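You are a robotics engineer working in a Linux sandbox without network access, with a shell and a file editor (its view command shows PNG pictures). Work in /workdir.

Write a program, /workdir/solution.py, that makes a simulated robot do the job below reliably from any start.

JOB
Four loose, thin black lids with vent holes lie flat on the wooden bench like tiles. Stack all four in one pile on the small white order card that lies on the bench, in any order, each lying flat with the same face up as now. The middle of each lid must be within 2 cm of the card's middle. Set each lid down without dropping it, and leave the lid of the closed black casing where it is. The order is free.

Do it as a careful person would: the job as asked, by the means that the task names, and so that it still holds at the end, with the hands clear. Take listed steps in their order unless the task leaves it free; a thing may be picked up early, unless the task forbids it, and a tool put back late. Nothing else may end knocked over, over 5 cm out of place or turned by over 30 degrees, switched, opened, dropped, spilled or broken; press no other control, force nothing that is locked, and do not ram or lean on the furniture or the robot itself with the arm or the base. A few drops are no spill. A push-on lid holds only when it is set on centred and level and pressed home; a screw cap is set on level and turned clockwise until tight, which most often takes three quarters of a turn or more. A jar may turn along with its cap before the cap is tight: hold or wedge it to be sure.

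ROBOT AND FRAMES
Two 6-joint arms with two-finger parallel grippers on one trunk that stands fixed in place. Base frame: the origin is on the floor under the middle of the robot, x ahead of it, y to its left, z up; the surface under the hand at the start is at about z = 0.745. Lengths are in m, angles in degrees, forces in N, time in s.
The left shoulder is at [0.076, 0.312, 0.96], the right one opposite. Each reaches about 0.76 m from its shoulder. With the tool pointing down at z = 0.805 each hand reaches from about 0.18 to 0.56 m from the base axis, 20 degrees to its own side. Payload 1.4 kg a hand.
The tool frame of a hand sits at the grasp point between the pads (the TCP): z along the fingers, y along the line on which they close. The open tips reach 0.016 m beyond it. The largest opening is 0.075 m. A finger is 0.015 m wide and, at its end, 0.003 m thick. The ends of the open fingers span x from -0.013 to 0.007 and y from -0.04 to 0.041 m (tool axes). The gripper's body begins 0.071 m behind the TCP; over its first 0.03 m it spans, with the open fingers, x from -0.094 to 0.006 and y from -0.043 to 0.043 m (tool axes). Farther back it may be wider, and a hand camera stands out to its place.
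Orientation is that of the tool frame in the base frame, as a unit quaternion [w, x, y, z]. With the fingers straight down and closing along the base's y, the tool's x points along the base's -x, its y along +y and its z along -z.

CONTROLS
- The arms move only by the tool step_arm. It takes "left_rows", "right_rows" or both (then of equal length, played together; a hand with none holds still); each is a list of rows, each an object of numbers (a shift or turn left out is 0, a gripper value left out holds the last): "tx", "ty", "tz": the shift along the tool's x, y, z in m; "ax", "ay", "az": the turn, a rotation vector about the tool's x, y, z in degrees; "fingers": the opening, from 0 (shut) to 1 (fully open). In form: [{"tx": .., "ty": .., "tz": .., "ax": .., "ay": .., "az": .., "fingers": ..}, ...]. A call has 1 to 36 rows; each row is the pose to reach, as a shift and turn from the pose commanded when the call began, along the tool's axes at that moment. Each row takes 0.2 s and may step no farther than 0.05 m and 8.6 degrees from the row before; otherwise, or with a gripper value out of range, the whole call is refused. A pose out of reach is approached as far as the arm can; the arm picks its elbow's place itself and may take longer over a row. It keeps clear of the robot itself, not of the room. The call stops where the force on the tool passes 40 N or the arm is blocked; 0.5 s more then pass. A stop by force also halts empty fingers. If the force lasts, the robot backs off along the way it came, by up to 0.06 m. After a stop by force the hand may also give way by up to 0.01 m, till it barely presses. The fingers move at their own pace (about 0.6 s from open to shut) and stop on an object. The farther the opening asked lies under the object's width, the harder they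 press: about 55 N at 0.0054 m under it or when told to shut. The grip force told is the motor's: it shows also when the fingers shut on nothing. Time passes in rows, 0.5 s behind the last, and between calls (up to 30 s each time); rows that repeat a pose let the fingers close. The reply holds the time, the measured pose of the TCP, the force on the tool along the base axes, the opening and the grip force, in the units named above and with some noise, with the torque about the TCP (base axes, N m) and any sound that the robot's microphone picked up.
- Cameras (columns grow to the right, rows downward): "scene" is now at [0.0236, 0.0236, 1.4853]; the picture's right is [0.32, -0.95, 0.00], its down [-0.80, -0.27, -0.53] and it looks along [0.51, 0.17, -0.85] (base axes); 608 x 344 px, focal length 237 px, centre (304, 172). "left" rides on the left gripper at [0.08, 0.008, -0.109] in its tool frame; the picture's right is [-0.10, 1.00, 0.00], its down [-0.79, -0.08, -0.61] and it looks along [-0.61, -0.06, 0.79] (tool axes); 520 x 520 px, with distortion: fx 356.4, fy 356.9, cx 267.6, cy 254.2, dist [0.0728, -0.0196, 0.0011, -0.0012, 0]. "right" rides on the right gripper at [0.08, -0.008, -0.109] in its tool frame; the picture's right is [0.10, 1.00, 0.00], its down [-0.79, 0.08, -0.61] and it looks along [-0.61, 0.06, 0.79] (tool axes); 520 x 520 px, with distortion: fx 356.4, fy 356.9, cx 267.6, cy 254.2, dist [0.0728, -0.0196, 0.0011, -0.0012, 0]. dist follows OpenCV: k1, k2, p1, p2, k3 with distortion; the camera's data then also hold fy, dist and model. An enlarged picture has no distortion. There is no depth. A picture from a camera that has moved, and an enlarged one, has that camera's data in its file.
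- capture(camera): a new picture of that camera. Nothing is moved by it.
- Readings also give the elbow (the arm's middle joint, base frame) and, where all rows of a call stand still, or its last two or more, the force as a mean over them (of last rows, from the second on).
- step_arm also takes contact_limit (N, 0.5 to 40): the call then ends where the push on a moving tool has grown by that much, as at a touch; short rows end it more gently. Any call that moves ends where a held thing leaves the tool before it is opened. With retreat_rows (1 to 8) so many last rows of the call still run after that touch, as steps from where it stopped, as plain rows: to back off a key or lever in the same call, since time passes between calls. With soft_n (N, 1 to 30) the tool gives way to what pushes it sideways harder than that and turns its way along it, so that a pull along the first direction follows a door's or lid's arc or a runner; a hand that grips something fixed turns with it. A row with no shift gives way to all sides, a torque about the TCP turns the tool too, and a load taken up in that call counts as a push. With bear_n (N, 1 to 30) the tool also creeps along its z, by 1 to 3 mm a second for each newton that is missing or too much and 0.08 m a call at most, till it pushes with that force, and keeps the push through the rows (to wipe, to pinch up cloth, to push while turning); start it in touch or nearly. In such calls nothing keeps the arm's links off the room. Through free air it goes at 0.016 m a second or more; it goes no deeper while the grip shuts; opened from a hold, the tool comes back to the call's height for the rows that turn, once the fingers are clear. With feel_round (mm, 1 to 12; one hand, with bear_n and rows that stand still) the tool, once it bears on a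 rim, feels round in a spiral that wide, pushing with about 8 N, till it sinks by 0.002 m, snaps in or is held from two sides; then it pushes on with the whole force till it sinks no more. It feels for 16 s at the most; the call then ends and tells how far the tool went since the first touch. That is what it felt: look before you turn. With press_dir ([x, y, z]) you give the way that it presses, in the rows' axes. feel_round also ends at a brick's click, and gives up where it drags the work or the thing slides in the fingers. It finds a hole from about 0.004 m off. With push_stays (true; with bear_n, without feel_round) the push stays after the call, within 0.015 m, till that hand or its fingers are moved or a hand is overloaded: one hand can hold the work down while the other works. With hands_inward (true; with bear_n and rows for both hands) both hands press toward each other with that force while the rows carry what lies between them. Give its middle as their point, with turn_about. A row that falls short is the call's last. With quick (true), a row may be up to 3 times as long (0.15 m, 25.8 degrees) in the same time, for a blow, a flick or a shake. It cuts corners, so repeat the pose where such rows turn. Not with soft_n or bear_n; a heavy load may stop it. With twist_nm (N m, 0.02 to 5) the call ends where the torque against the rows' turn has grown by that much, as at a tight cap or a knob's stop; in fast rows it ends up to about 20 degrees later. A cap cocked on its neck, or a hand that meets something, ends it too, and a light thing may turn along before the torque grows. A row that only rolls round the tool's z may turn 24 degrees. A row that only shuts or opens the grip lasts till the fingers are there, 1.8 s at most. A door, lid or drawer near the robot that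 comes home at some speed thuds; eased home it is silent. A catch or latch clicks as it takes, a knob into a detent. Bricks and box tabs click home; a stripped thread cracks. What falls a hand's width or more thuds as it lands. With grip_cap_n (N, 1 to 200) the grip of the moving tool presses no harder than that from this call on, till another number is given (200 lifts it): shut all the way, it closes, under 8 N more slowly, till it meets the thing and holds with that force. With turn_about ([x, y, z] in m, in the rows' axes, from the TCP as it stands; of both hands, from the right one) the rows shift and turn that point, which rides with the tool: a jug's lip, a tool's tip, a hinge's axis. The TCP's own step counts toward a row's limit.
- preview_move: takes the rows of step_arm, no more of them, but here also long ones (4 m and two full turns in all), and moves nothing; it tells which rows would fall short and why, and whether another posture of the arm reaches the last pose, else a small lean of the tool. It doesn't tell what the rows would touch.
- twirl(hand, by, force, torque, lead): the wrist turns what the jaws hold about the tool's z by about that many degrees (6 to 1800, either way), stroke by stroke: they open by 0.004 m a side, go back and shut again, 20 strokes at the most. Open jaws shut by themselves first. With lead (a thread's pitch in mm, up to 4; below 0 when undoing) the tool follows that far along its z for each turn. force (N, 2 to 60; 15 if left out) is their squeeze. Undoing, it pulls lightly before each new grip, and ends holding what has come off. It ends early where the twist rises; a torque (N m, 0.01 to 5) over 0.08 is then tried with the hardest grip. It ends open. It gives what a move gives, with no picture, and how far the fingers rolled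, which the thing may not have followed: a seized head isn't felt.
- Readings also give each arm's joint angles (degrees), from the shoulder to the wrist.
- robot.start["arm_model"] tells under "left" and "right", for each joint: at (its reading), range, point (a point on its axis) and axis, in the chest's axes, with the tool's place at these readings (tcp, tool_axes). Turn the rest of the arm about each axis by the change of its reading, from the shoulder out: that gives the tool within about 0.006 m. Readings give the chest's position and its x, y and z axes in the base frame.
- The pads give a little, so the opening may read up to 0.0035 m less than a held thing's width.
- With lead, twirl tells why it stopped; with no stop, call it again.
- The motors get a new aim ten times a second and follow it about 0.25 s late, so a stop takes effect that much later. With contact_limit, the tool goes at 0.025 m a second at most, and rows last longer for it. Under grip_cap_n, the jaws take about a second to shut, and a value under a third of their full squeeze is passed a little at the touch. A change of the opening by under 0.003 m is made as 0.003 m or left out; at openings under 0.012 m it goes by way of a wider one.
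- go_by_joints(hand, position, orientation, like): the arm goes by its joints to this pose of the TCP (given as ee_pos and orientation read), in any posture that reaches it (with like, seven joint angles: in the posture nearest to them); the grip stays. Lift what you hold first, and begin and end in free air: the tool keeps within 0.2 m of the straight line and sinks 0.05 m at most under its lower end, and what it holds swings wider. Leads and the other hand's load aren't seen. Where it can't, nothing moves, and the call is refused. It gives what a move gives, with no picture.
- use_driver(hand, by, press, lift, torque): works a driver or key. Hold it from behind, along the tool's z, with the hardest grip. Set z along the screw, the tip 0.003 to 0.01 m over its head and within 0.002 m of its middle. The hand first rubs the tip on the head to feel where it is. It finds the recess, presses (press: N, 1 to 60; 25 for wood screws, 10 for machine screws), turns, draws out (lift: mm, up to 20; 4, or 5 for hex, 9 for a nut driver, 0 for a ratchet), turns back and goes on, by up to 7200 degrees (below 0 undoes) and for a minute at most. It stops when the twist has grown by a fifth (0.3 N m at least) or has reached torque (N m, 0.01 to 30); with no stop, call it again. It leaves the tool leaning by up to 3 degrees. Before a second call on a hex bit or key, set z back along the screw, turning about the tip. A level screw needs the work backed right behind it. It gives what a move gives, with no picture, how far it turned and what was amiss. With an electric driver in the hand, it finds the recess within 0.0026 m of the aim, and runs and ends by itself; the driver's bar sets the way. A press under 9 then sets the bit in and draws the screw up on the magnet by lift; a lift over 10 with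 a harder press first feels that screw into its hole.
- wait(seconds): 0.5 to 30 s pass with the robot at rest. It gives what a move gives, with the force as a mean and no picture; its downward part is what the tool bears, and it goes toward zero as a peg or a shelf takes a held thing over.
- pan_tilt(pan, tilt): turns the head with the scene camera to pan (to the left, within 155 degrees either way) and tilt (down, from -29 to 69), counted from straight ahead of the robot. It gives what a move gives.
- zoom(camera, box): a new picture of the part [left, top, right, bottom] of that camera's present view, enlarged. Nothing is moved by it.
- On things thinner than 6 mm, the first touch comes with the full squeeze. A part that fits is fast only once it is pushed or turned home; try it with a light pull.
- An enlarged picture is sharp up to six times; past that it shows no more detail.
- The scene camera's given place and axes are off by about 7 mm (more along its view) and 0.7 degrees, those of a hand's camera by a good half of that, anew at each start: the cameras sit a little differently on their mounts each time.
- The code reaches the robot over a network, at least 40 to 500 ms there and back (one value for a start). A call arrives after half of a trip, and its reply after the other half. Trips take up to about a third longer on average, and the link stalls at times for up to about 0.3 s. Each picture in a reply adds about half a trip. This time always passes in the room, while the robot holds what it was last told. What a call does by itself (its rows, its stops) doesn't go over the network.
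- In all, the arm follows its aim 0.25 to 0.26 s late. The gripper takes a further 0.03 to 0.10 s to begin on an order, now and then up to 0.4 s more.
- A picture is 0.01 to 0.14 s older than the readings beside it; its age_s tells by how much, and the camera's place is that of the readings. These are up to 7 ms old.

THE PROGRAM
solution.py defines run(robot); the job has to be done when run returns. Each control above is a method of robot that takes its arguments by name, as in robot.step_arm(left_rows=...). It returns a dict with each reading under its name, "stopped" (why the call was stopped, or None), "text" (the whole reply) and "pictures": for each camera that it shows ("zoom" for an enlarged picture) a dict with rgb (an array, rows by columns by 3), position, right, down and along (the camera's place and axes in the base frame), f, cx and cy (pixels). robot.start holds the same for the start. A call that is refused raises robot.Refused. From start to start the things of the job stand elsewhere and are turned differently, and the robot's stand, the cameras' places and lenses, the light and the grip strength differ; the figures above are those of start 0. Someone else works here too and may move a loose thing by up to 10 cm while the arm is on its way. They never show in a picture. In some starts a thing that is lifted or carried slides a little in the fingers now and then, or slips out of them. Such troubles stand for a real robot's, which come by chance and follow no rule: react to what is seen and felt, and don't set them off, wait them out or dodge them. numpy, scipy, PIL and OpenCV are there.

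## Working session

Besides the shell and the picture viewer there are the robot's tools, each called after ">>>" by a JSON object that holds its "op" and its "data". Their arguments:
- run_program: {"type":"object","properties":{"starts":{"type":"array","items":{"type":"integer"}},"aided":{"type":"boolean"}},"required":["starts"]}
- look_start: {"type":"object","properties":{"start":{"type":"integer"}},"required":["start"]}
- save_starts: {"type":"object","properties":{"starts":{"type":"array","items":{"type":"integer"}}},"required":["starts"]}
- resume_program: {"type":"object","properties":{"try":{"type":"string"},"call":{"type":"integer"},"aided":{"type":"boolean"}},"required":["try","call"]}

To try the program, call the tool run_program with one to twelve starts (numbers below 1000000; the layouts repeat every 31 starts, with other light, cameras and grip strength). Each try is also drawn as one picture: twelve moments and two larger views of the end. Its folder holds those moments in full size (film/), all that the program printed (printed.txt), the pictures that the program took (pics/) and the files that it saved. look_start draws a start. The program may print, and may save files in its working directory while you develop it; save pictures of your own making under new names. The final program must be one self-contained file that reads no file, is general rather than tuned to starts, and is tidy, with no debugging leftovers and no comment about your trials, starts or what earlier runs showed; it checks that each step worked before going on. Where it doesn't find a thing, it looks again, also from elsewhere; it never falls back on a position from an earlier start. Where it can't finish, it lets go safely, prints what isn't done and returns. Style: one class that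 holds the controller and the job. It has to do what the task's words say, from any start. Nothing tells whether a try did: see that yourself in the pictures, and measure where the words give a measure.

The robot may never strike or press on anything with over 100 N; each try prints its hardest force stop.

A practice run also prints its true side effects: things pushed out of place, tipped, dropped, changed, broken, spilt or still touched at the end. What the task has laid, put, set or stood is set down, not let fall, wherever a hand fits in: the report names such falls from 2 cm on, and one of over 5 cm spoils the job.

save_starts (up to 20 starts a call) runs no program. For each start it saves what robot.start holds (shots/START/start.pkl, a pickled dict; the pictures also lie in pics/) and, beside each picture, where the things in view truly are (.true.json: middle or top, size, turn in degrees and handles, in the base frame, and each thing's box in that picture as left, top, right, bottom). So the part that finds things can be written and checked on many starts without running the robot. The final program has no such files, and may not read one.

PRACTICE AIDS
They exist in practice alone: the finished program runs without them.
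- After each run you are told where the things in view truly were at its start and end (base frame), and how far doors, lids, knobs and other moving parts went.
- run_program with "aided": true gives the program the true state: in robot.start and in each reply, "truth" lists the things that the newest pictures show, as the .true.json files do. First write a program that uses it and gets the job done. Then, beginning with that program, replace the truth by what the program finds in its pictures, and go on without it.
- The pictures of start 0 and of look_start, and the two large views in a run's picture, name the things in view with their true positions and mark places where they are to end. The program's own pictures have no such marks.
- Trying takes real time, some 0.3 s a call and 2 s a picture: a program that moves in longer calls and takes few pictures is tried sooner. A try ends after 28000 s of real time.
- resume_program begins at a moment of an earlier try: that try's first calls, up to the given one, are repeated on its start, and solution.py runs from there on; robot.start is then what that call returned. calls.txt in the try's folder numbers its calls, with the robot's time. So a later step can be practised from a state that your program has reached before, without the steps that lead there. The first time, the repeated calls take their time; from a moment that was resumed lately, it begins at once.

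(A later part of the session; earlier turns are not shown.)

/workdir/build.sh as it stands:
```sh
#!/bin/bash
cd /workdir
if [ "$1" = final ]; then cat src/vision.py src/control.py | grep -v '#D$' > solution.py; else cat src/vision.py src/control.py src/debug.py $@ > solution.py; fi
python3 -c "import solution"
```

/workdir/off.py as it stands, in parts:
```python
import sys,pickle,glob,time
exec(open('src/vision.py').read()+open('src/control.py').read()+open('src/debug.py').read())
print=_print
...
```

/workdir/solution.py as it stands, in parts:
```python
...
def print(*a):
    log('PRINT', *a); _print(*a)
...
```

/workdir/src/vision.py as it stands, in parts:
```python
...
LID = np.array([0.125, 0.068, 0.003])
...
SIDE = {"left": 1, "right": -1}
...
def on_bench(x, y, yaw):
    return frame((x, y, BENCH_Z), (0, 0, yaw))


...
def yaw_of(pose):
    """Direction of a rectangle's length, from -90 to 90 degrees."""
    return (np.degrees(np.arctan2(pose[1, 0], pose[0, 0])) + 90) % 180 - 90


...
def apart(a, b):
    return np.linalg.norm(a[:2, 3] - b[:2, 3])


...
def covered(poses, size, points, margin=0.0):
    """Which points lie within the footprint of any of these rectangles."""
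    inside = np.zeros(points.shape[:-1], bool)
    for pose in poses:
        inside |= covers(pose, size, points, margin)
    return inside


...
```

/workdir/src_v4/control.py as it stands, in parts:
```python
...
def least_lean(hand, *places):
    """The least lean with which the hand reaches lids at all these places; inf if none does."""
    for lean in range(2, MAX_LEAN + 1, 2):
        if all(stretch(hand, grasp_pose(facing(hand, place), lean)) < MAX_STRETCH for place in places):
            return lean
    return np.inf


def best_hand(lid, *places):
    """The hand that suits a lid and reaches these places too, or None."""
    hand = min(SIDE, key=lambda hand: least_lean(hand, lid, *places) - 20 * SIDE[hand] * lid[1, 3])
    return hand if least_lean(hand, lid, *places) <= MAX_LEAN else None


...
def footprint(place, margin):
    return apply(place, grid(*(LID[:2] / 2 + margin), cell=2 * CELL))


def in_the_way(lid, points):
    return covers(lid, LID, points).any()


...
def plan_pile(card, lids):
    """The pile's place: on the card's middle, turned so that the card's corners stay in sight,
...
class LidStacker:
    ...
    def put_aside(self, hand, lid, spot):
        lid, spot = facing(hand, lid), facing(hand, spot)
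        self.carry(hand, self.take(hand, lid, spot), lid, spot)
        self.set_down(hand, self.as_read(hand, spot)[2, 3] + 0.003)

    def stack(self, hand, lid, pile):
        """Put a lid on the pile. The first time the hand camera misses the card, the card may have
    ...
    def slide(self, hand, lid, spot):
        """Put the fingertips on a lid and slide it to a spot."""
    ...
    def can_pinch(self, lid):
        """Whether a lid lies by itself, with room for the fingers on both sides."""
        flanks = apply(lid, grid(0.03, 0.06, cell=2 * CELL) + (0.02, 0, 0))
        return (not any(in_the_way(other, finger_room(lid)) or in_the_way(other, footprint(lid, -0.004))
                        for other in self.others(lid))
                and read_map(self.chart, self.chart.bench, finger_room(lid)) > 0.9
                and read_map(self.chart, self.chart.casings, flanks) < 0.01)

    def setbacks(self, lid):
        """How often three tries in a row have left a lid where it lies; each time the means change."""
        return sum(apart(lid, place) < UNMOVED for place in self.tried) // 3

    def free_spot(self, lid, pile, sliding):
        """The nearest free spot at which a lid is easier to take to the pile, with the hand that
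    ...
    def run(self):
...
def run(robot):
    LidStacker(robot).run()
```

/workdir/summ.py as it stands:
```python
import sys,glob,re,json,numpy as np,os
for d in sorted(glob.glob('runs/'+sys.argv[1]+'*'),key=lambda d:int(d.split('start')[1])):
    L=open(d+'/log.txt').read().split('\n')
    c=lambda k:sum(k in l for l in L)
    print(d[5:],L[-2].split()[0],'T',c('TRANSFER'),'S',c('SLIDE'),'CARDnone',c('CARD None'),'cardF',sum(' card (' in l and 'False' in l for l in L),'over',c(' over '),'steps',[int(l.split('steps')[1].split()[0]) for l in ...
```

```bash
cd /workdir && bash build.sh final && wc -l solution.py && (python3 -m pyflakes solution.py 2>&1 | head); awk 'length>115{print FILENAME":"NR": "length}' solution.py; python3 - <<'E'
import ast,re
s=open('/workdir/solution.py').read();t=ast.parse(s)
names=[n.name for n in ast.walk(t) if isinstance(n,ast.FunctionDef)]+[x.id for n in t.body if isinstance(n,ast.Assign) for x in n.targets]
print('unused',[n for n in names if len(re.findall(r'\b'+n+r'\b',s))<2])
for f in ast.walk(t):
    if isinstance(f,ast.FunctionDef):
        st={n.id for n in ast.walk(f) if isinstance(n,ast.Name) and isinstance(n.ctx,ast.Store)}|{a.arg for a in f.args.args}
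        ld={n.id for n in ast.walk(f) if isinstance(n,ast.Name) and isinstance(n.ctx,ast.Load)}
        if st-ld-{'_'}: print(f.name,st-ld-{'_'})
E
sed -n '/    def stack(self/,/    def centre_on_card/p;/    def setbacks/,$p' solution.py
```

```text
990 solution.py
python3.13: No module named pyflakes
unused ['__init__']
    def stack(self, hand, lid, pile):
        """Put a lid on the pile. The first time the hand camera misses the card, the card may have
        been moved; after that it has been seen again by the scene camera and is only hidden."""
        lid, pile = facing(hand, lid), facing(hand, pile)
        hidden = self.missed_card is not None and apart(self.missed_card, self.card) < 0.005
        card = self.spot_card(hand, pile, least_lean(hand, lid, pile))
        if card is None and hidden:
            if self.piled:
                top = facing(hand, self.piled[0])
                self.learn_bias(hand, top, self.spot_lid(hand, top, least_lean(hand, lid, pile), exactly=False))
            card = self.as_read(hand, self.card)
        if card is not None:
            held = self.take(hand, lid, pile)
            bias_at_lid = self.bias[hand]
            self.learn_bias(hand, self.card, card)
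            self.carry(hand, held, lid, pile)
            outward = from_shoulder(hand, pile[:3, 3]) * (1, 1, 0)      # the way a sinking hand drifts
            top = frame(-0.003 * outward / np.linalg.norm(outward)) @ raised(pile, self.stacked * LID[2])
            self.stacked += 1           # unless the next survey finds the lid elsewhere
            goal = self.centre_on_card(hand, held, seen_from(self.card, top), hidden)
            if goal is not None:
                return self.set_down(hand, goal[2, 3])
            self.bias[hand] = bias_at_lid
            self.carry(hand, held, pile, lid)
        self.missed_card = self.card
        raise RuntimeError("the card is not where the scene camera saw it")

    def centre_on_card(self, hand, held, top, confirmed):
    def setbacks(self, lid):
        """How often three tries in a row have left a lid where it lies; each time the means change."""
        return sum(apart(lid, place) < UNMOVED for place in self.tried) // 3

    def free_spot(self, lid, pile, sliding):
        """The nearest free spot at which a lid is easier to take to the pile, with the hand that
        slides or carries it there; (None, None) if there is none."""
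        points = self.chart.points
        things = [self.chart.casings, covers(self.card, CARD, points)]
        things += [covers(other, LID, points) for other in self.others(lid)]
        taken = np.any(things, axis=0)
        for spot in spots_round(lid, yaw_of(lid if sliding else pile)):
            if (read_map(self.chart, taken, footprint(spot, 0.018)) > 0.002
                    or read_map(self.chart, self.chart.bench, footprint(spot, 0)) < 0.9
                    or in_the_way(spot, footprint(pile, 0.02))):
                continue
            if sliding:
                hand = best_hand(lid, spot) or min(SIDE, key=lambda hand: stretch_to_touch(hand, lid))
                if (least_lean(hand, spot) <= MAX_LEAN - 10
                        and all(self.passes(lid, spot, thing, 0) for thing in things)):
                    return hand, spot
            elif best_hand(lid, spot) and best_hand(spot, pile):
                return best_hand(lid, spot), spot
        return None, None

    def next_step(self):
        """Stack one lid, or else move one to where it can be stacked from. Lids that block the
        pile's place go first, with those that hem them in."""
        pile = (on_bench(*self.card[:2, 3], yaw_of(self.piled[0])) if self.piled
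                else plan_pile(self.card, self.loose))
        blocking = [lid for lid in self.loose if in_the_way(lid, footprint(pile, 0.01))]
        due = [lid for k, lid in enumerate(self.loose)
               if not any(in_the_way(upper, footprint(lid, -0.004)) for upper in self.loose[:k])
               and (not blocking or covered(blocking, LID, footprint(lid, 0.012)).any())]
        for lid in sorted(due, key=lambda lid: (self.setbacks(lid), all(other is not lid for other in blocking),
                                                not self.can_pinch(lid), apart(lid, pile))):
            by_pinch = self.can_pinch(lid) == (self.setbacks(lid) % 2 == 0)
            self.tried.append(lid)
            if by_pinch and best_hand(lid, pile) and all(other is lid for other in blocking):
                return self.stack(best_hand(lid, pile), lid, pile)
            for sliding in (False, True) if by_pinch and best_hand(lid) else (True,):
                hand, spot = self.free_spot(lid, pile, sliding)
                if hand:
                    return self.slide(hand, lid, spot) if sliding else self.put_aside(hand, lid, spot)
        raise RuntimeError("no hand gets at the remaining lids")

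    def run(self):
        for rounds in range(MAX_ROUNDS + 3):        # the last rounds only let go and look
            try:
                self.let_go()
                self.survey()
                if not self.loose or rounds >= MAX_ROUNDS:
                    break
                self.next_step()
            except (RuntimeError, self.robot.Refused) as trouble:
                print(f"Trouble: {trouble}.")
        if self.stacked == LID_COUNT and not self.loose:
            print("All four lids are stacked on the card.")
        else:
            print(f"Not done: only {self.stacked} of the four lids are known to be stacked on the card.")


def run(robot):
    LidStacker(robot).run()
```

```bash
cd /workdir && python3 - <<'E'
s=open('src/control.py').read()
a=s.index("    def next_step(self");b=s.index("    def run(self")
s=s[:a]+'''    def due_lids(self, pile, blocking):
        """The loose lids that may go next, the best first: none from under another, and while
        some block the pile's place, only those and the ones that hem them in."""
        due = [lid for k, lid in enumerate(self.loose)
               if not covered(self.loose[:k], LID, footprint(lid, -0.004)).any()
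               and (not blocking or covered(blocking, LID, footprint(lid, 0.012)).any())]
        return sorted(due, key=lambda lid: (self.setbacks(lid), all(other is not lid for other in blocking),
                                            not self.can_pinch(lid), apart(lid, pile)))

    def next_step(self):
        """Stack one lid, or else move one to where it can be stacked from."""
        pile = (on_bench(*self.card[:2, 3], yaw_of(self.piled[0])) if self.piled
                else plan_pile(self.card, self.loose))
        if best_hand(pile) is None:
            raise RuntimeError("no hand reaches the card")
        blocking = [lid for lid in self.loose if in_the_way(lid, footprint(pile, 0.01))]
        for lid in self.due_lids(pile, blocking):
            by_pinch = best_hand(lid) and self.can_pinch(lid) == (self.setbacks(lid) % 2 == 0)
            self.tried.append(lid)
            if by_pinch:
                if best_hand(lid, pile) and all(other is lid for other in blocking):
                    return self.stack(best_hand(lid, pile), lid, pile)
                hand, spot = self.free_spot(lid, pile, sliding=False)
                if hand:
                    return self.put_aside(hand, lid, spot)
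            hand, spot = self.free_spot(lid, pile, sliding=True)
            if hand:
                return self.slide(hand, lid, spot)
        raise RuntimeError("no hand gets at the remaining lids")

'''+s[b:]
open('src/control.py','w').write(s)
exec(open('off.py').read())
for y in (0,.05,.1): print(y,[(x,min(min(least_lean(h,on_bench(x,y,a)) for h in SIDE) for a in range(-45,46,15)),min(least_lean(h,on_bench(x,y,0)) for h in SIDE)) for x in (.54,.58,.6,.62)])
E
printf '\nMAX_ROUNDS=14\nMAX_LEAN=18\n' > src/relay.py; bash build.sh src/relay.py
```

```text
0 [(0.54, 24, 26), (0.58, 32, 34), (0.6, inf, inf), (0.62, inf, inf)]
0.05 [(0.54, 18, 18), (0.58, 26, 28), (0.6, 30, 32), (0.62, 34, inf)]
0.1 [(0.54, 14, 14), (0.58, 22, 22), (0.6, 26, 26), (0.62, 30, 30)]
```

>>> {"op": "run_program", "data": {"starts": [171,159,169]}}

```text
start 171: the program ran to its end; ended at 351 s after 282 calls; force stops 0; side effects: none; picture: runs/020_start171/film.png
truly, at the start (base frame, m): vented lid middle [0.58, 0.319, 0.747], turned -85.0 degrees; job card middle [0.516, 0.08, 0.745], turned 5.0 degrees; vented lid middle [0.483, 0.166, 0.747], turned -85.0 degrees; vented lid middle [0.476, -0.141, 0.747], turned -85.0 degrees; vented lid middle [0.481, -0.277, 0.747], turned -85.0 degrees; rough large casing middle [0.767, -0.239, 0.785], turned 98.0 degrees
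truly, at the end (base frame, m): vented lid middle [0.511, 0.08, 0.754], turned -120.0 degrees; job card middle [0.516, 0.08, 0.745], turned 5.0 degrees; vented lid middle [0.512, 0.081, 0.747], turned -120.0 degrees; vented lid middle [0.519, 0.078, 0.75], turned -120.0 degrees; vented lid middle [0.52, 0.077, 0.757], turned -120.0 degrees
truly, parts that move: top tool cabinet drawer slides from 0 (shut) to 335 (open) mm: 0 at the start, 0 to 0 on the way, 0 at the end; press power switch turns from -12 (shut) to 12 (open) degrees: -12 at the start, -12 to -12 on the way, -12 at the end
All four lids are stacked on the card.

start 159: the program ran to its end; ended at 420 s after 321 calls; force stops 0; side effects: none; picture: runs/020_start159/film.png
truly, at the start (base frame, m): vented lid middle [0.528, 0.18, 0.747], turned -96.0 degrees; job card middle [0.497, -0.063, 0.745], turned 147.0 degrees; vented lid middle [0.557, 0.04, 0.747], turned -96.0 degrees; vented lid middle [0.392, -0.229, 0.747], turned -96.0 degrees; vented lid middle [0.385, -0.328, 0.747], turned -96.0 degrees; rough large casing middle [0.671, -0.412, 0.785], turned 87.0 degrees
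truly, at the end (base frame, m): vented lid middle [0.499, -0.061, 0.754], turned -86.0 degrees; job card middle [0.497, -0.063, 0.745], turned 147.0 degrees; vented lid middle [0.499, -0.062, 0.747], turned -86.0 degrees; vented lid middle [0.497, -0.062, 0.75], turned -86.0 degrees; vented lid middle [0.493, -0.064, 0.757], turned -86.0 degrees
truly, parts that move: parts scale tare button slides from 0 (shut) to 2 (open) mm: -0 at the start, -0 to -0 on the way, -0 at the end; top tool cabinet drawer slides from 0 (shut) to 335 (open) mm: 0 at the start, 0 to 0 on the way, 0 at the end; press power switch turns from -12 (shut) to 12 (open) degrees: -12 at the start, -12 to -12 on the way, -12 at the end
All four lids are stacked on the card.

start 169: the program ran to its end; ended at 268 s after 214 calls; force stops 0; side effects: none; picture: runs/020_start169/film.png
truly, at the start (base frame, m): vented lid middle [0.497, 0.176, 0.747], turned -96.0 degrees; job card middle [0.463, -0.068, 0.745], turned -125.0 degrees; vented lid middle [0.483, 0.049, 0.747], turned -96.0 degrees; vented lid middle [0.394, -0.187, 0.747], turned -96.0 degrees; vented lid middle [0.385, -0.42, 0.747], turned -96.0 degrees; parts scale tare button middle [0.659, 0.574, 0.764], slid to -0.0 (shut 0.0, open 0.002); rough large casing middle [0.673, -0.392, 0.785], turned 87.0 degrees; prepared casing middle [0.732, 0.381, 0.768], turned -8.0 degrees; top tool cabinet drawer middle [0.549, 0.454, 0.525], slid to 0.0 (shut 0.0, open 0.335); parts scale middle [0.75, 0.62, 0.754], turned -96.0 degrees; prepared casing middle [0.722, 0.231, 0.768], turned -3.0 degrees
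truly, at the end (base frame, m): vented lid middle [0.464, -0.062, 0.754], turned -92.0 degrees; job card middle [0.463, -0.068, 0.745], turned -125.0 degrees; vented lid middle [0.463, -0.065, 0.747], turned -90.0 degrees; vented lid middle [0.462, -0.065, 0.75], turned -91.0 degrees; vented lid middle [0.46, -0.065, 0.757], turned -91.0 degrees
truly, parts that move: parts scale tare button slides from 0 (shut) to 2 (open) mm: -0 at the start, -0 to -0 on the way, -0 at the end; top tool cabinet drawer slides from 0 (shut) to 335 (open) mm: 0 at the start, 0 to 0 on the way, 0 at the end; press power switch turns from -12 (shut) to 12 (open) degrees: -12 at the start, -12 to -12 on the way, -12 at the end
All four lids are stacked on the card.
```

```bash
cd /workdir && python3 summ.py 020 | cut -c1-170
```

```text
020_start159 [321] T 8 S 1 CARDnone 0 cardF 0 over 9 steps [4, 3, 4, 4, 3, 3, 12, 4] lean [6, 2, 18, 6, 4, 2, 18, 6] []
020_start169 [214] T 6 S 0 CARDnone 0 cardF 0 over 8 steps [5, 3, 4, 4, 3, 4] lean [6, 16, 2, 2, 14, 2] []
020_start171 [282] T 8 S 0 CARDnone 0 cardF 0 over 10 steps [4, 3, 5, 3, 4, 4, 4, 3] lean [10, 2, 2, 16, 14, 2, 2, 18] []
```

```bash
cd /workdir && bash build.sh final && wc solution.py && grep -n "MAX_LEAN\|MAX_ROUNDS\|#D\|open(" solution.py | head -20 && sed -n 1,420p solution.py
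```

```text
  999  6123 49076 solution.py
41:MAX_ROUNDS = 24
42:MAX_LEAN = 34            # the fingers point outward by up to this to reach far things
458:    for lean in range(2, MAX_LEAN + 1, 2):
467:    return hand if least_lean(hand, lid, *places) <= MAX_LEAN else None
472:    return stretch(hand, grasp_pose(facing(hand, lid) @ frame(NEAR_END), MAX_LEAN))
806:        held = self.pinch(hand, seen, min(least_lean(hand, seen, self.as_read(hand, place)), MAX_LEAN))
884:        touch = raised(frame() if least_lean(hand, lid, spot) <= MAX_LEAN else frame(NEAR_END), LID[2])
885:        lean = min(least_lean(hand, lid @ touch, frame(shift) @ lid @ touch), MAX_LEAN)
945:                if (least_lean(hand, spot) <= MAX_LEAN - 10
983:        for rounds in range(MAX_ROUNDS + 3):        # the last rounds only let go and look
987:                if not self.loose or rounds >= MAX_ROUNDS:
"""Stack the four loose vented lids on the order card.

The scene camera finds the lids and the card. The arm's readings are too coarse for a
68 mm lid in a 75 mm opening, so each grasp and each set-down is steered by the hand
camera, which fits the outline of the lid or the card relative to the fingertips.

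Poses are 4 x 4 matrices. The frame of a lid or the card sits in the middle of its
underside, x along its length and z up. A hand's pose is that of the point between the
fingertips' lowest corners, with the tool's axes.
"""
from types import SimpleNamespace

import cv2
import numpy as np
from scipy.optimize import least_squares
from scipy.spatial.transform import Rotation

BENCH_Z = 0.745
LID = np.array([0.125, 0.068, 0.003])
VENTS = np.array([0.074, 0.06, 0.0])     # the part of a lid that has holes
NEAR_END = (-0.045, 0, 0)                # where a far lid is touched to draw it nearer
CARD = np.array([0.127, 0.076, 0.0])
OPENING = 0.075
TIP = np.array([0.0055, 0.0, 0.016])     # the fingertips' corner on the camera's side, tool axes
DOWN = np.diag([-1.0, 1.0, -1.0, 1.0])
CELL = 0.001                             # side of a map's cell

# How far a fit may shift (m) and turn (degrees) a rectangle, in its own axes.
FREE = np.array([0.01, 0.01, 0.01, 4, 4, 6])
SLIGHT = np.array([0.003, 0.003, 0.003, 1.2, 1.2, 1.8])
LEVEL = np.array([0.004, 0.004, 0.001, 0, 0, 0.5])
FLAT = np.array([0.01, 0.01, 0, 0, 0, 6])
PINCHED = np.array([0.01, 0, 0, 0, 6, 0])

# By a hand's readings, a thing may be turned and raised this much from where it is expected.
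NEAR_YAWS = np.arange(-12, 13, 3)
NEAR_HEIGHTS = (0, 0.01, -0.01, 0.02, -0.02)

SIDE = {"left": 1, "right": -1}
LID_COUNT = 4
MAX_ROUNDS = 24
MAX_LEAN = 34            # the fingers point outward by up to this to reach far things
MAX_STRETCH = 0.955      # of the arm's length
CARRY_HEIGHT = 0.02
PINCH = 0.060            # opening asked for to hold a lid
UNMOVED = 0.012          # a lid this near its former place counts as left there
ON_PILE = 0.014          # a lid this near the card's middle is left where it is


# ---------------------------------------------------------------- geometry

def frame(shift=(0, 0, 0), turn=(0, 0, 0)):
    """Pose from a shift and a rotation vector in degrees."""
    pose = np.eye(4)
    pose[:3, :3] = Rotation.from_rotvec(np.array(turn, float), degrees=True).as_matrix()
    pose[:3, 3] = shift
    return pose


def on_bench(x, y, yaw):
    return frame((x, y, BENCH_Z), (0, 0, yaw))


def turn_of(pose):
    return Rotation.from_matrix(pose[:3, :3]).as_rotvec(degrees=True)


def yaw_of(pose):
    """Direction of a rectangle's length, from -90 to 90 degrees."""
    return (np.degrees(np.arctan2(pose[1, 0], pose[0, 0])) + 90) % 180 - 90


def tilt_of(pose):
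    return np.degrees(np.arccos(np.clip(pose[2, 2], -1, 1)))


def seen_from(origin, pose):
    return np.linalg.solve(origin, pose)


def apart(a, b):
    return np.linalg.norm(a[:2, 3] - b[:2, 3])


def apply(pose, points):
    return np.asarray(points) @ pose[:3, :3].T + pose[:3, 3]


def grid(half_x, half_y, z=0.0, cell=CELL):
    """Points of a plane; the rows of the array run along y, its columns along x."""
    nx, ny = int(round(half_x / cell)), int(round(half_y / cell))
    x, y = np.meshgrid(np.arange(-nx, nx + 1) * cell, np.arange(-ny, ny + 1) * cell)
    return np.dstack([x, y, np.full_like(x, z)])


def covers(pose, size, points, margin=0.0):
    """Which points lie within a rectangle's footprint."""
    local = apply(np.linalg.inv(pose), points)
    return np.all(np.abs(local[..., :2]) <= size[:2] / 2 + margin, axis=-1)


def covered(poses, size, points, margin=0.0):
    """Which points lie within the footprint of any of these rectangles."""
    inside = np.zeros(points.shape[:-1], bool)
    for pose in poses:
        inside |= covers(pose, size, points, margin)
    return inside


def beyond(edge, points):
    """How far points lie on the inner side of the bench's edge."""
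    return apply(np.linalg.inv(edge), points)[..., 0]


def corners(pose, size, margin=0.0):
    a, b = size[:2] / 2 + margin
    return apply(pose, [(x, y, z) for x in (-a, a) for y in (-b, b) for z in (0, size[2])])


# ---------------------------------------------------------------- pictures

def make_view(picture):
    """A picture with its camera; 'clear' marks the pixels that nothing known hides."""
    pose = np.eye(4)
    axes = np.column_stack([picture["right"], picture["down"], picture["along"]])
    pose[:3, :3] = Rotation.from_matrix(axes).as_matrix()
    pose[:3, 3] = picture["position"]
    rgb = np.asarray(picture["rgb"], np.float32)
    return SimpleNamespace(
        rgb=rgb, clear=np.ones(rgb.shape[:2], np.float32), pose=pose,
        focal=np.array([picture["f"], picture.get("fy", picture["f"])]),
        centre=np.array([picture["cx"], picture["cy"]]) - 0.5,
        dist=picture.get("dist", np.zeros(5)))


def project(view, points):
    local = (np.asarray(points) - view.pose[:3, 3]) @ view.pose[:3, :3]
    x, y = np.moveaxis(local[..., :2] / np.maximum(local[..., 2:], 0.005), -1, 0)
    k1, k2, p1, p2, k3 = view.dist
    r2 = np.minimum(x * x + y * y, 1.5)
    radial = 1 + r2 * (k1 + r2 * (k2 + r2 * k3))
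    u = x * radial + 2 * p1 * x * y + p2 * (r2 + 2 * x * x)
    v = y * radial + 2 * p2 * x * y + p1 * (r2 + 2 * y * y)
    return np.stack([u, v], axis=-1) * view.focal + view.centre


def sample(view, points):
    """The picture's colours at an array of points, and which of the points are in sight."""
    pixels = project(view, points).astype(np.float32)
    return (cv2.remap(view.rgb, pixels, None, cv2.INTER_LINEAR),
            cv2.remap(view.clear, pixels, None, cv2.INTER_LINEAR) > 0.99)


def hide(view, points):
    """Mark what the convex body with these corners hides."""
    hull = cv2.convexHull(np.round(project(view, points)).astype(np.int32))
    cv2.fillConvexPoly(view.clear, hull, 0)


def blueness(rgb):
    """Low for wood and high for the white card, in light and in shade."""
    return np.log((rgb[..., 2] + 8) / (rgb[..., 0] + 8))


def morph(mask, operation, cells):
    return cv2.morphologyEx(mask.astype(np.uint8), operation, np.ones((cells, cells))) > 0


def altered(record, **changes):
    return SimpleNamespace(**{**vars(record), **changes})


def make_map(view, pose, half_x, half_y, z=0.0):
    """The plane round a pose as seen from above, sorted into black, white and wood."""
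    points = apply(pose, grid(half_x, half_y, z))
    rgb, known = sample(view, points)
    grey, blue = rgb.mean(axis=2), blueness(cv2.blur(rgb, (3, 3)))
    lit = known & (grey > 0.6 * np.percentile(grey[known], 90)) if known.any() else known
    wood_blue = np.percentile(blue[lit], 30) if lit.any() else 0.0
    wood_grey = np.median(grey[lit & (blue <= wood_blue + 0.05)]) if lit.any() else 1.0
    black = known & morph(known & (grey < 0.42 * wood_grey), cv2.MORPH_CLOSE, 11)   # vents filled
    pale = blue > wood_blue + 0.22
    return SimpleNamespace(
        pose=pose, eye=seen_from(pose, view.pose)[:3, 3], points=points, known=known,
        red=rgb[..., 0] / wood_grey, black=black, wood=known & ~black & ~pale,
        white=known & ~black & pale & (grey > 0.85 * wood_grey))


def match_rectangles(chart, filled, size, yaws, least, group=(np.eye(4),)):
    """Poses, best first, at which a rectangle, or a group of them, lies on 'filled' with its rim
    against other things. Their scores are over 'least', where 1 is for one free all round."""
    signed = np.where(filled, 1, -1).astype(np.float32) * chart.known
    signed = cv2.blur(signed, (3, 3))[::2, ::2]
    points = grid(0.11, 0.11, cell=2 * CELL)
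    scores = []
    for yaw in yaws:
        turned = [frame(turn=(0, 0, yaw)) @ member for member in group]
        core, body, outer = (covered(turned, size, points, margin) for margin in (-0.006, 0, 0.006))
        rim, ring, ends = body & ~core, outer & ~body, core & ~covered(turned, VENTS, points)
        kernel = 0.4 * rim / rim.sum() + 0.2 * ends / max(ends.sum(), 1) - 0.4 * ring / ring.sum()
        scores.append(cv2.filter2D(signed, -1, kernel.astype(np.float32),
                                   borderType=cv2.BORDER_CONSTANT))
    best, which = np.max(scores, axis=0), np.argmax(scores, axis=0)
    peaks = (best >= cv2.dilate(best, np.ones((7, 7)))) & (best > least)
    middle = (np.array(filled.shape) - 1) / 2
    for peak in np.argwhere(peaks)[np.argsort(-best[peaks])]:
        y, x = (2 * peak - middle) * CELL
        yield chart.pose @ frame((x, y, 0), (0, 0, yaws[which[tuple(peak)]]))


def outline(view, pose, size):
    """Points along a flat box's silhouette and their outward directions, in its frame."""
    eye = seen_from(pose, view.pose)[:3, 3]
    points, normals = [], []
    for axis, sign in ((0, -1), (0, 1), (1, -1), (1, 1)):
        normal, along = sign * np.eye(3)[axis], np.eye(3)[1 - axis]
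        height = 0 if eye @ normal > size[axis] / 2 else size[2]
        half = size[1 - axis] / 2 - 0.003
        for place in np.linspace(-half, half, int(half / 0.001)):
            points.append(normal * size[axis] / 2 + along * place + (0, 0, height))
            normals.append(normal)
    return np.array(points), np.array(normals)


def steepest(profiles, known):
    """For each row, the fractional index at which its known part rises most."""
    rise = np.gradient(cv2.GaussianBlur(profiles, (7, 1), 1.2), axis=1) * known
    index = np.clip(np.argmax(rise, axis=1), 1, rise.shape[1] - 2)
    before, peak, after = (rise[np.arange(len(rise)), index + k] for k in (-1, 0, 1))
    shift = 0.5 * (after - before) / np.maximum(2 * peak - before - after, 1e-6)
    return index + np.clip(shift, -1, 1)


def find_edges(view, pose, size, reach):
    """The silhouette's points that have a lid's or the card's edge within reach: the
    points, their outward directions and the edge's pixels."""
    points, normals = outline(view, pose, size)
    offsets = np.linspace(-reach, reach, 41)
    rgb, known = sample(view, apply(pose, points[:, None] + normals[:, None] * offsets[:, None]))
    index = steepest(rgb.mean(axis=2) if size[2] else 0.6 * rgb[..., 0] - rgb[..., 2], known)
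    edges = points + normals * np.interp(index, np.arange(len(offsets)), offsets)[:, None]
    pixel = np.linalg.norm(view.pose[:3, 3] - pose[:3, 3]) / view.focal[0]
    flanks = np.array([-1.25, -1, -0.75, 0.75, 1, 1.25]) * max(0.002, 1.3 * pixel)
    rgb, beside = sample(view, apply(pose, edges[:, None] + normals[:, None] * flanks[:, None]))
    inner, outer = rgb[:, :3].mean(axis=1), rgb[:, 3:].mean(axis=1)
    if size[2]:
        good = outer.mean(axis=1) > 1.6 * inner.mean(axis=1) + 10
    else:
        good = (blueness(inner) > blueness(outer) + 0.1) & (outer[:, 0] > 0.45 * inner[:, 0])
    good &= beside.all(axis=1) & (index > 2) & (index < len(offsets) - 3)
    return points[good], normals[good], project(view, apply(pose, edges[good]))


def fit_rectangle(view, pose, size, reaches, spread):
    """Fit a lid's or the card's outline to the picture's edges. Gives the pose and, for the
    near, far, right and left side, the share of it that lies on an edge."""
    for reach in reaches:
        points, normals, pixels = find_edges(view, pose, size, reach)
        if len(points) < 14:
            return pose, np.zeros(4)
        along = (project(view, apply(pose, points + 0.001 * np.cross(normals, (0, 0, 1))))
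                 - project(view, apply(pose, points)))
        across = along[:, ::-1] * (1, -1) / np.linalg.norm(along, axis=1)[:, None]

        def moved(step):
            return pose @ frame(*np.split(step * spread, 2))

        def gaps(step):
            return np.sum((project(view, apply(moved(step), points)) - pixels) * across, axis=1)

        def misfit(step, damping):
            gap = gaps(step)
            return np.concatenate([gap / (1 + gap ** 2) ** damping, step])

        step = np.zeros(6)
        for damping in (0.25, 0.45):        # stray edges count less and less
            step = least_squares(misfit, step, args=(damping,), method="lm", ftol=1e-5).x
        fitting = normals[np.abs(gaps(step)) < 1.0]
        pose = moved(step)
    sides = np.array([(-1, 0, 0), (1, 0, 0), (0, -1, 0), (0, 1, 0)]).T
    return pose, (fitting @ sides > 0.5).sum(axis=0) / (outline(view, pose, size)[1] @ sides > 0.5).sum(axis=0)


def hide_gripper(view, hand_pose, width):
    """Mark what the fingers and the gripper's body hide from the hand camera."""
    sections = ((0.001, -0.013, 0.0045), (-0.028, -0.041, 0.012), (-0.085, -0.1, 0.045))
    for side in (-1, 1):
        rings = [[(x, side * (width / 2 + y), z) for x in (0.002, back) for y in (-0.0007, thick)]
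                 for z, back, thick in sections]
        for lower, upper in zip(rings, rings[1:]):
            hide(view, apply(hand_pose, lower + upper))
    hide(view, apply(hand_pose, [(0.01, y, z) for y in (-0.07, 0.07) for z in (-0.083, -0.13)]))


def find_fingertip(view, hand_pose, y):
    """Pixel of the corner of the fingertip at y, or None unless it stands out clearly."""
    points = apply(hand_pose, grid(0.024, 0.018, cell=0.0002) * (1, np.sign(y), 1) + (0, y, 0))
    rgb, known = sample(view, points)
    red = cv2.GaussianBlur(rgb[..., 0], (0, 0), 0.8)
    finger, ground = np.percentile(red, (2.5, 60))
    if not known.all() or ground < 1.4 * finger + 10:
        return None
    dark = red < (finger + ground) / 2
    _, labels, stats, _ = cv2.connectedComponentsWithStats(dark.astype(np.uint8))
    dark = labels == 1 + np.argmax(stats[1:, cv2.CC_STAT_AREA])
    thickness = dark.sum(axis=0)
    end = np.flatnonzero(thickness >= 4)[-1]
    if not 45 < end < dark.shape[1] - 10 or not 10 < thickness[end - 15] < 38:
        return None
    inner = np.argmax(dark[:, end - 40:end - 10], axis=0)
    if np.ptp(inner) > 5 or inner.min() < 5:
        return None
    row = inner.mean() - 0.5
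    return project(view, points[0, end] + row * (points[1, end] - points[0, end]))


def fit_mount(view, hand_pose, width):
    """The correction of a hand camera's pose that puts the fingertips where they are seen."""
    sides = (-width / 2, width / 2)
    pixels = [find_fingertip(view, hand_pose, y) for y in sides]
    if any(pixel is None for pixel in pixels):
        return None
    tips = apply(hand_pose, [(0, y, 0) for y in sides])
    spread = np.array([0.003, 0.003, 0.004, 0.3, 0.3, 0.3])

    def misfit(step):
        moved = altered(view, pose=view.pose @ frame(*np.split(step * spread, 2)))
        return np.concatenate([(project(moved, tips) - pixels).ravel(), 0.7 * step])

    step = least_squares(misfit, np.zeros(6)).x
    return frame(*np.split(step * spread, 2)) if np.abs(step).max() < 6 else None


def find_bench_edge(chart):
    """The bench's front edge on the scene camera's map, as a pose with its x pointing inward."""
    woody = (chart.wood * np.minimum(chart.red, 1.2)).astype(np.float32)
    rise = cv2.filter2D(woody, -1, np.repeat([[-1.0, 1.0]], 12, axis=1))
    rise *= cv2.erode(chart.known.astype(np.uint8), np.ones((1, 27)))
    rows, columns, middle = np.arange(0, len(rise), 8)[:, None], np.arange(rise.shape[1]), len(rise) // 2
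    lines = []
    for yaw in np.arange(-20, 20.1, 0.5):
        shift = np.round(np.tan(np.radians(yaw)) * (middle - rows)).astype(int)
        score = rise[rows, np.clip(columns + shift, 0, columns[-1])].sum(axis=0)
        lines.append((score.max(), on_bench(*chart.points[middle, np.argmax(score), :2], yaw)))
    return max(lines, key=lambda line: line[0])[1]


def read_map(chart, layer, points):
    """A layer's mean over those of the points that are in sight; 0 if there are none."""
    rays = apply(np.linalg.inv(chart.pose), points).reshape(-1, 3) - chart.eye
    local = chart.eye - rays * chart.eye[2] / rays[:, 2:]
    cells = np.round(local[:, 1::-1] / CELL + (np.array(layer.shape) - 1) / 2).astype(int)
    cells = tuple(cells[np.all((cells >= 0) & (cells < layer.shape), axis=1)].T)
    values = layer[cells][chart.known[cells]]
    return float(values.mean()) if len(values) else 0.0


def band(pose, size, inner, outer):
    """Points of a band along a rectangle's outline, between two margins."""
    points = grid(*(size[:2] / 2 + outer), cell=2 * CELL)
    return apply(pose, points[~covers(np.eye(4), size, points, inner)])


def glowing_vents(chart, lid):
    """How many of a lid's four fields of vents are brighter than its plain ends."""
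    vents = [grid(0.016, 0.008) + (x, y, 0) for x in (-0.018, 0.018) for y in (-0.016, 0.016)]
    ends = [grid(0.005, 0.026) + (x, 0, 0) for x in (-0.051, 0.051)]
    plain = max(read_map(chart, chart.red, apply(lid, end)) for end in ends)
    return sum(read_map(chart, chart.red, apply(lid, field)) > plain + 0.08 for field in vents)


def find_lids(view, chart, piles, once_free):
    """The lids on the scene camera's map. The bench shows through their vents, unlike those of the
    casings. Where no casing stood, another lid may darken some of the vents, and at a pile all."""
    bench = altered(chart, known=chart.known & chart.bench)
    lids, unclaimed = [], chart.black & chart.bench
    for lid in match_rectangles(bench, chart.black, LID, np.arange(-90, 90, 4), 0.36):
        body = apply(lid, grid(*(LID[:2] / 2 - 0.003), cell=2 * CELL))
        if (read_map(chart, chart.bench, body) < 0.5 or read_map(chart, unclaimed, body) < 0.06
                or read_map(bench, chart.black, body[~covers(lid, VENTS, body)]) < 0.85):
            continue
        lid, sides = fit_rectangle(view, lid, LID, (0.006, 0.005), FLAT)
        if read_map(chart, once_free, body) < 0.9:
            least_sides, least_vents = 2.0, 4
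        else:
            least_sides, least_vents = 1.2, 0 if any(apart(lid, pile) < 0.06 for pile in piles) else 1
        if sides.sum() > least_sides and glowing_vents(chart, lid) >= least_vents:
            lids.append(on_bench(*lid[:2, 3], yaw_of(lid)))
            unclaimed &= ~covers(lid, LID, chart.points, 0.004)
    return lids


def uncovered(chart, edge, margin):
    """A map with only bare wood and card in sight, from a margin beyond the bench's edge on."""
    return altered(chart, known=(chart.white | chart.wood) & (beyond(edge, chart.points) > margin)
                   & ~morph(chart.black, cv2.MORPH_DILATE, 5))


def shows_card(bare, card, slack):
    """Whether an uncovered map is white within this outline and not round it."""
    return (covers(card, CARD, bare.points[bare.white & bare.known]).sum() > 100
            and read_map(bare, bare.white, band(card, CARD, -1, -slack)) > 0.8
            and read_map(bare, bare.white, band(card, CARD, slack, 0.012)) < 0.15)


def find_card(view, bare, yaws, spread):
    """The card on an uncovered map, where lids may hide most of it, or None."""
    for card in match_rectangles(bare, bare.white, CARD, yaws, 0.05):
        if shows_card(bare, card, 0.005):
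            card, sides = fit_rectangle(view, card, CARD, (0.006, 0.004, 0.003), spread)
            if sides[:2].max() > 0.08 and sides[2:].max() > 0.08 and shows_card(bare, card, 0.003):
                return card
    return None


# ---------------------------------------------------------------- reach and room

def grasp_pose(lid, lean):
    """The hand across a lid's middle, its tips level with the lid's underside."""
    return lid @ frame((-0.003, 0, 0.0006 + 0.0023 * np.sin(np.radians(lean))), (0, -lean, 0)) @ DOWN
```

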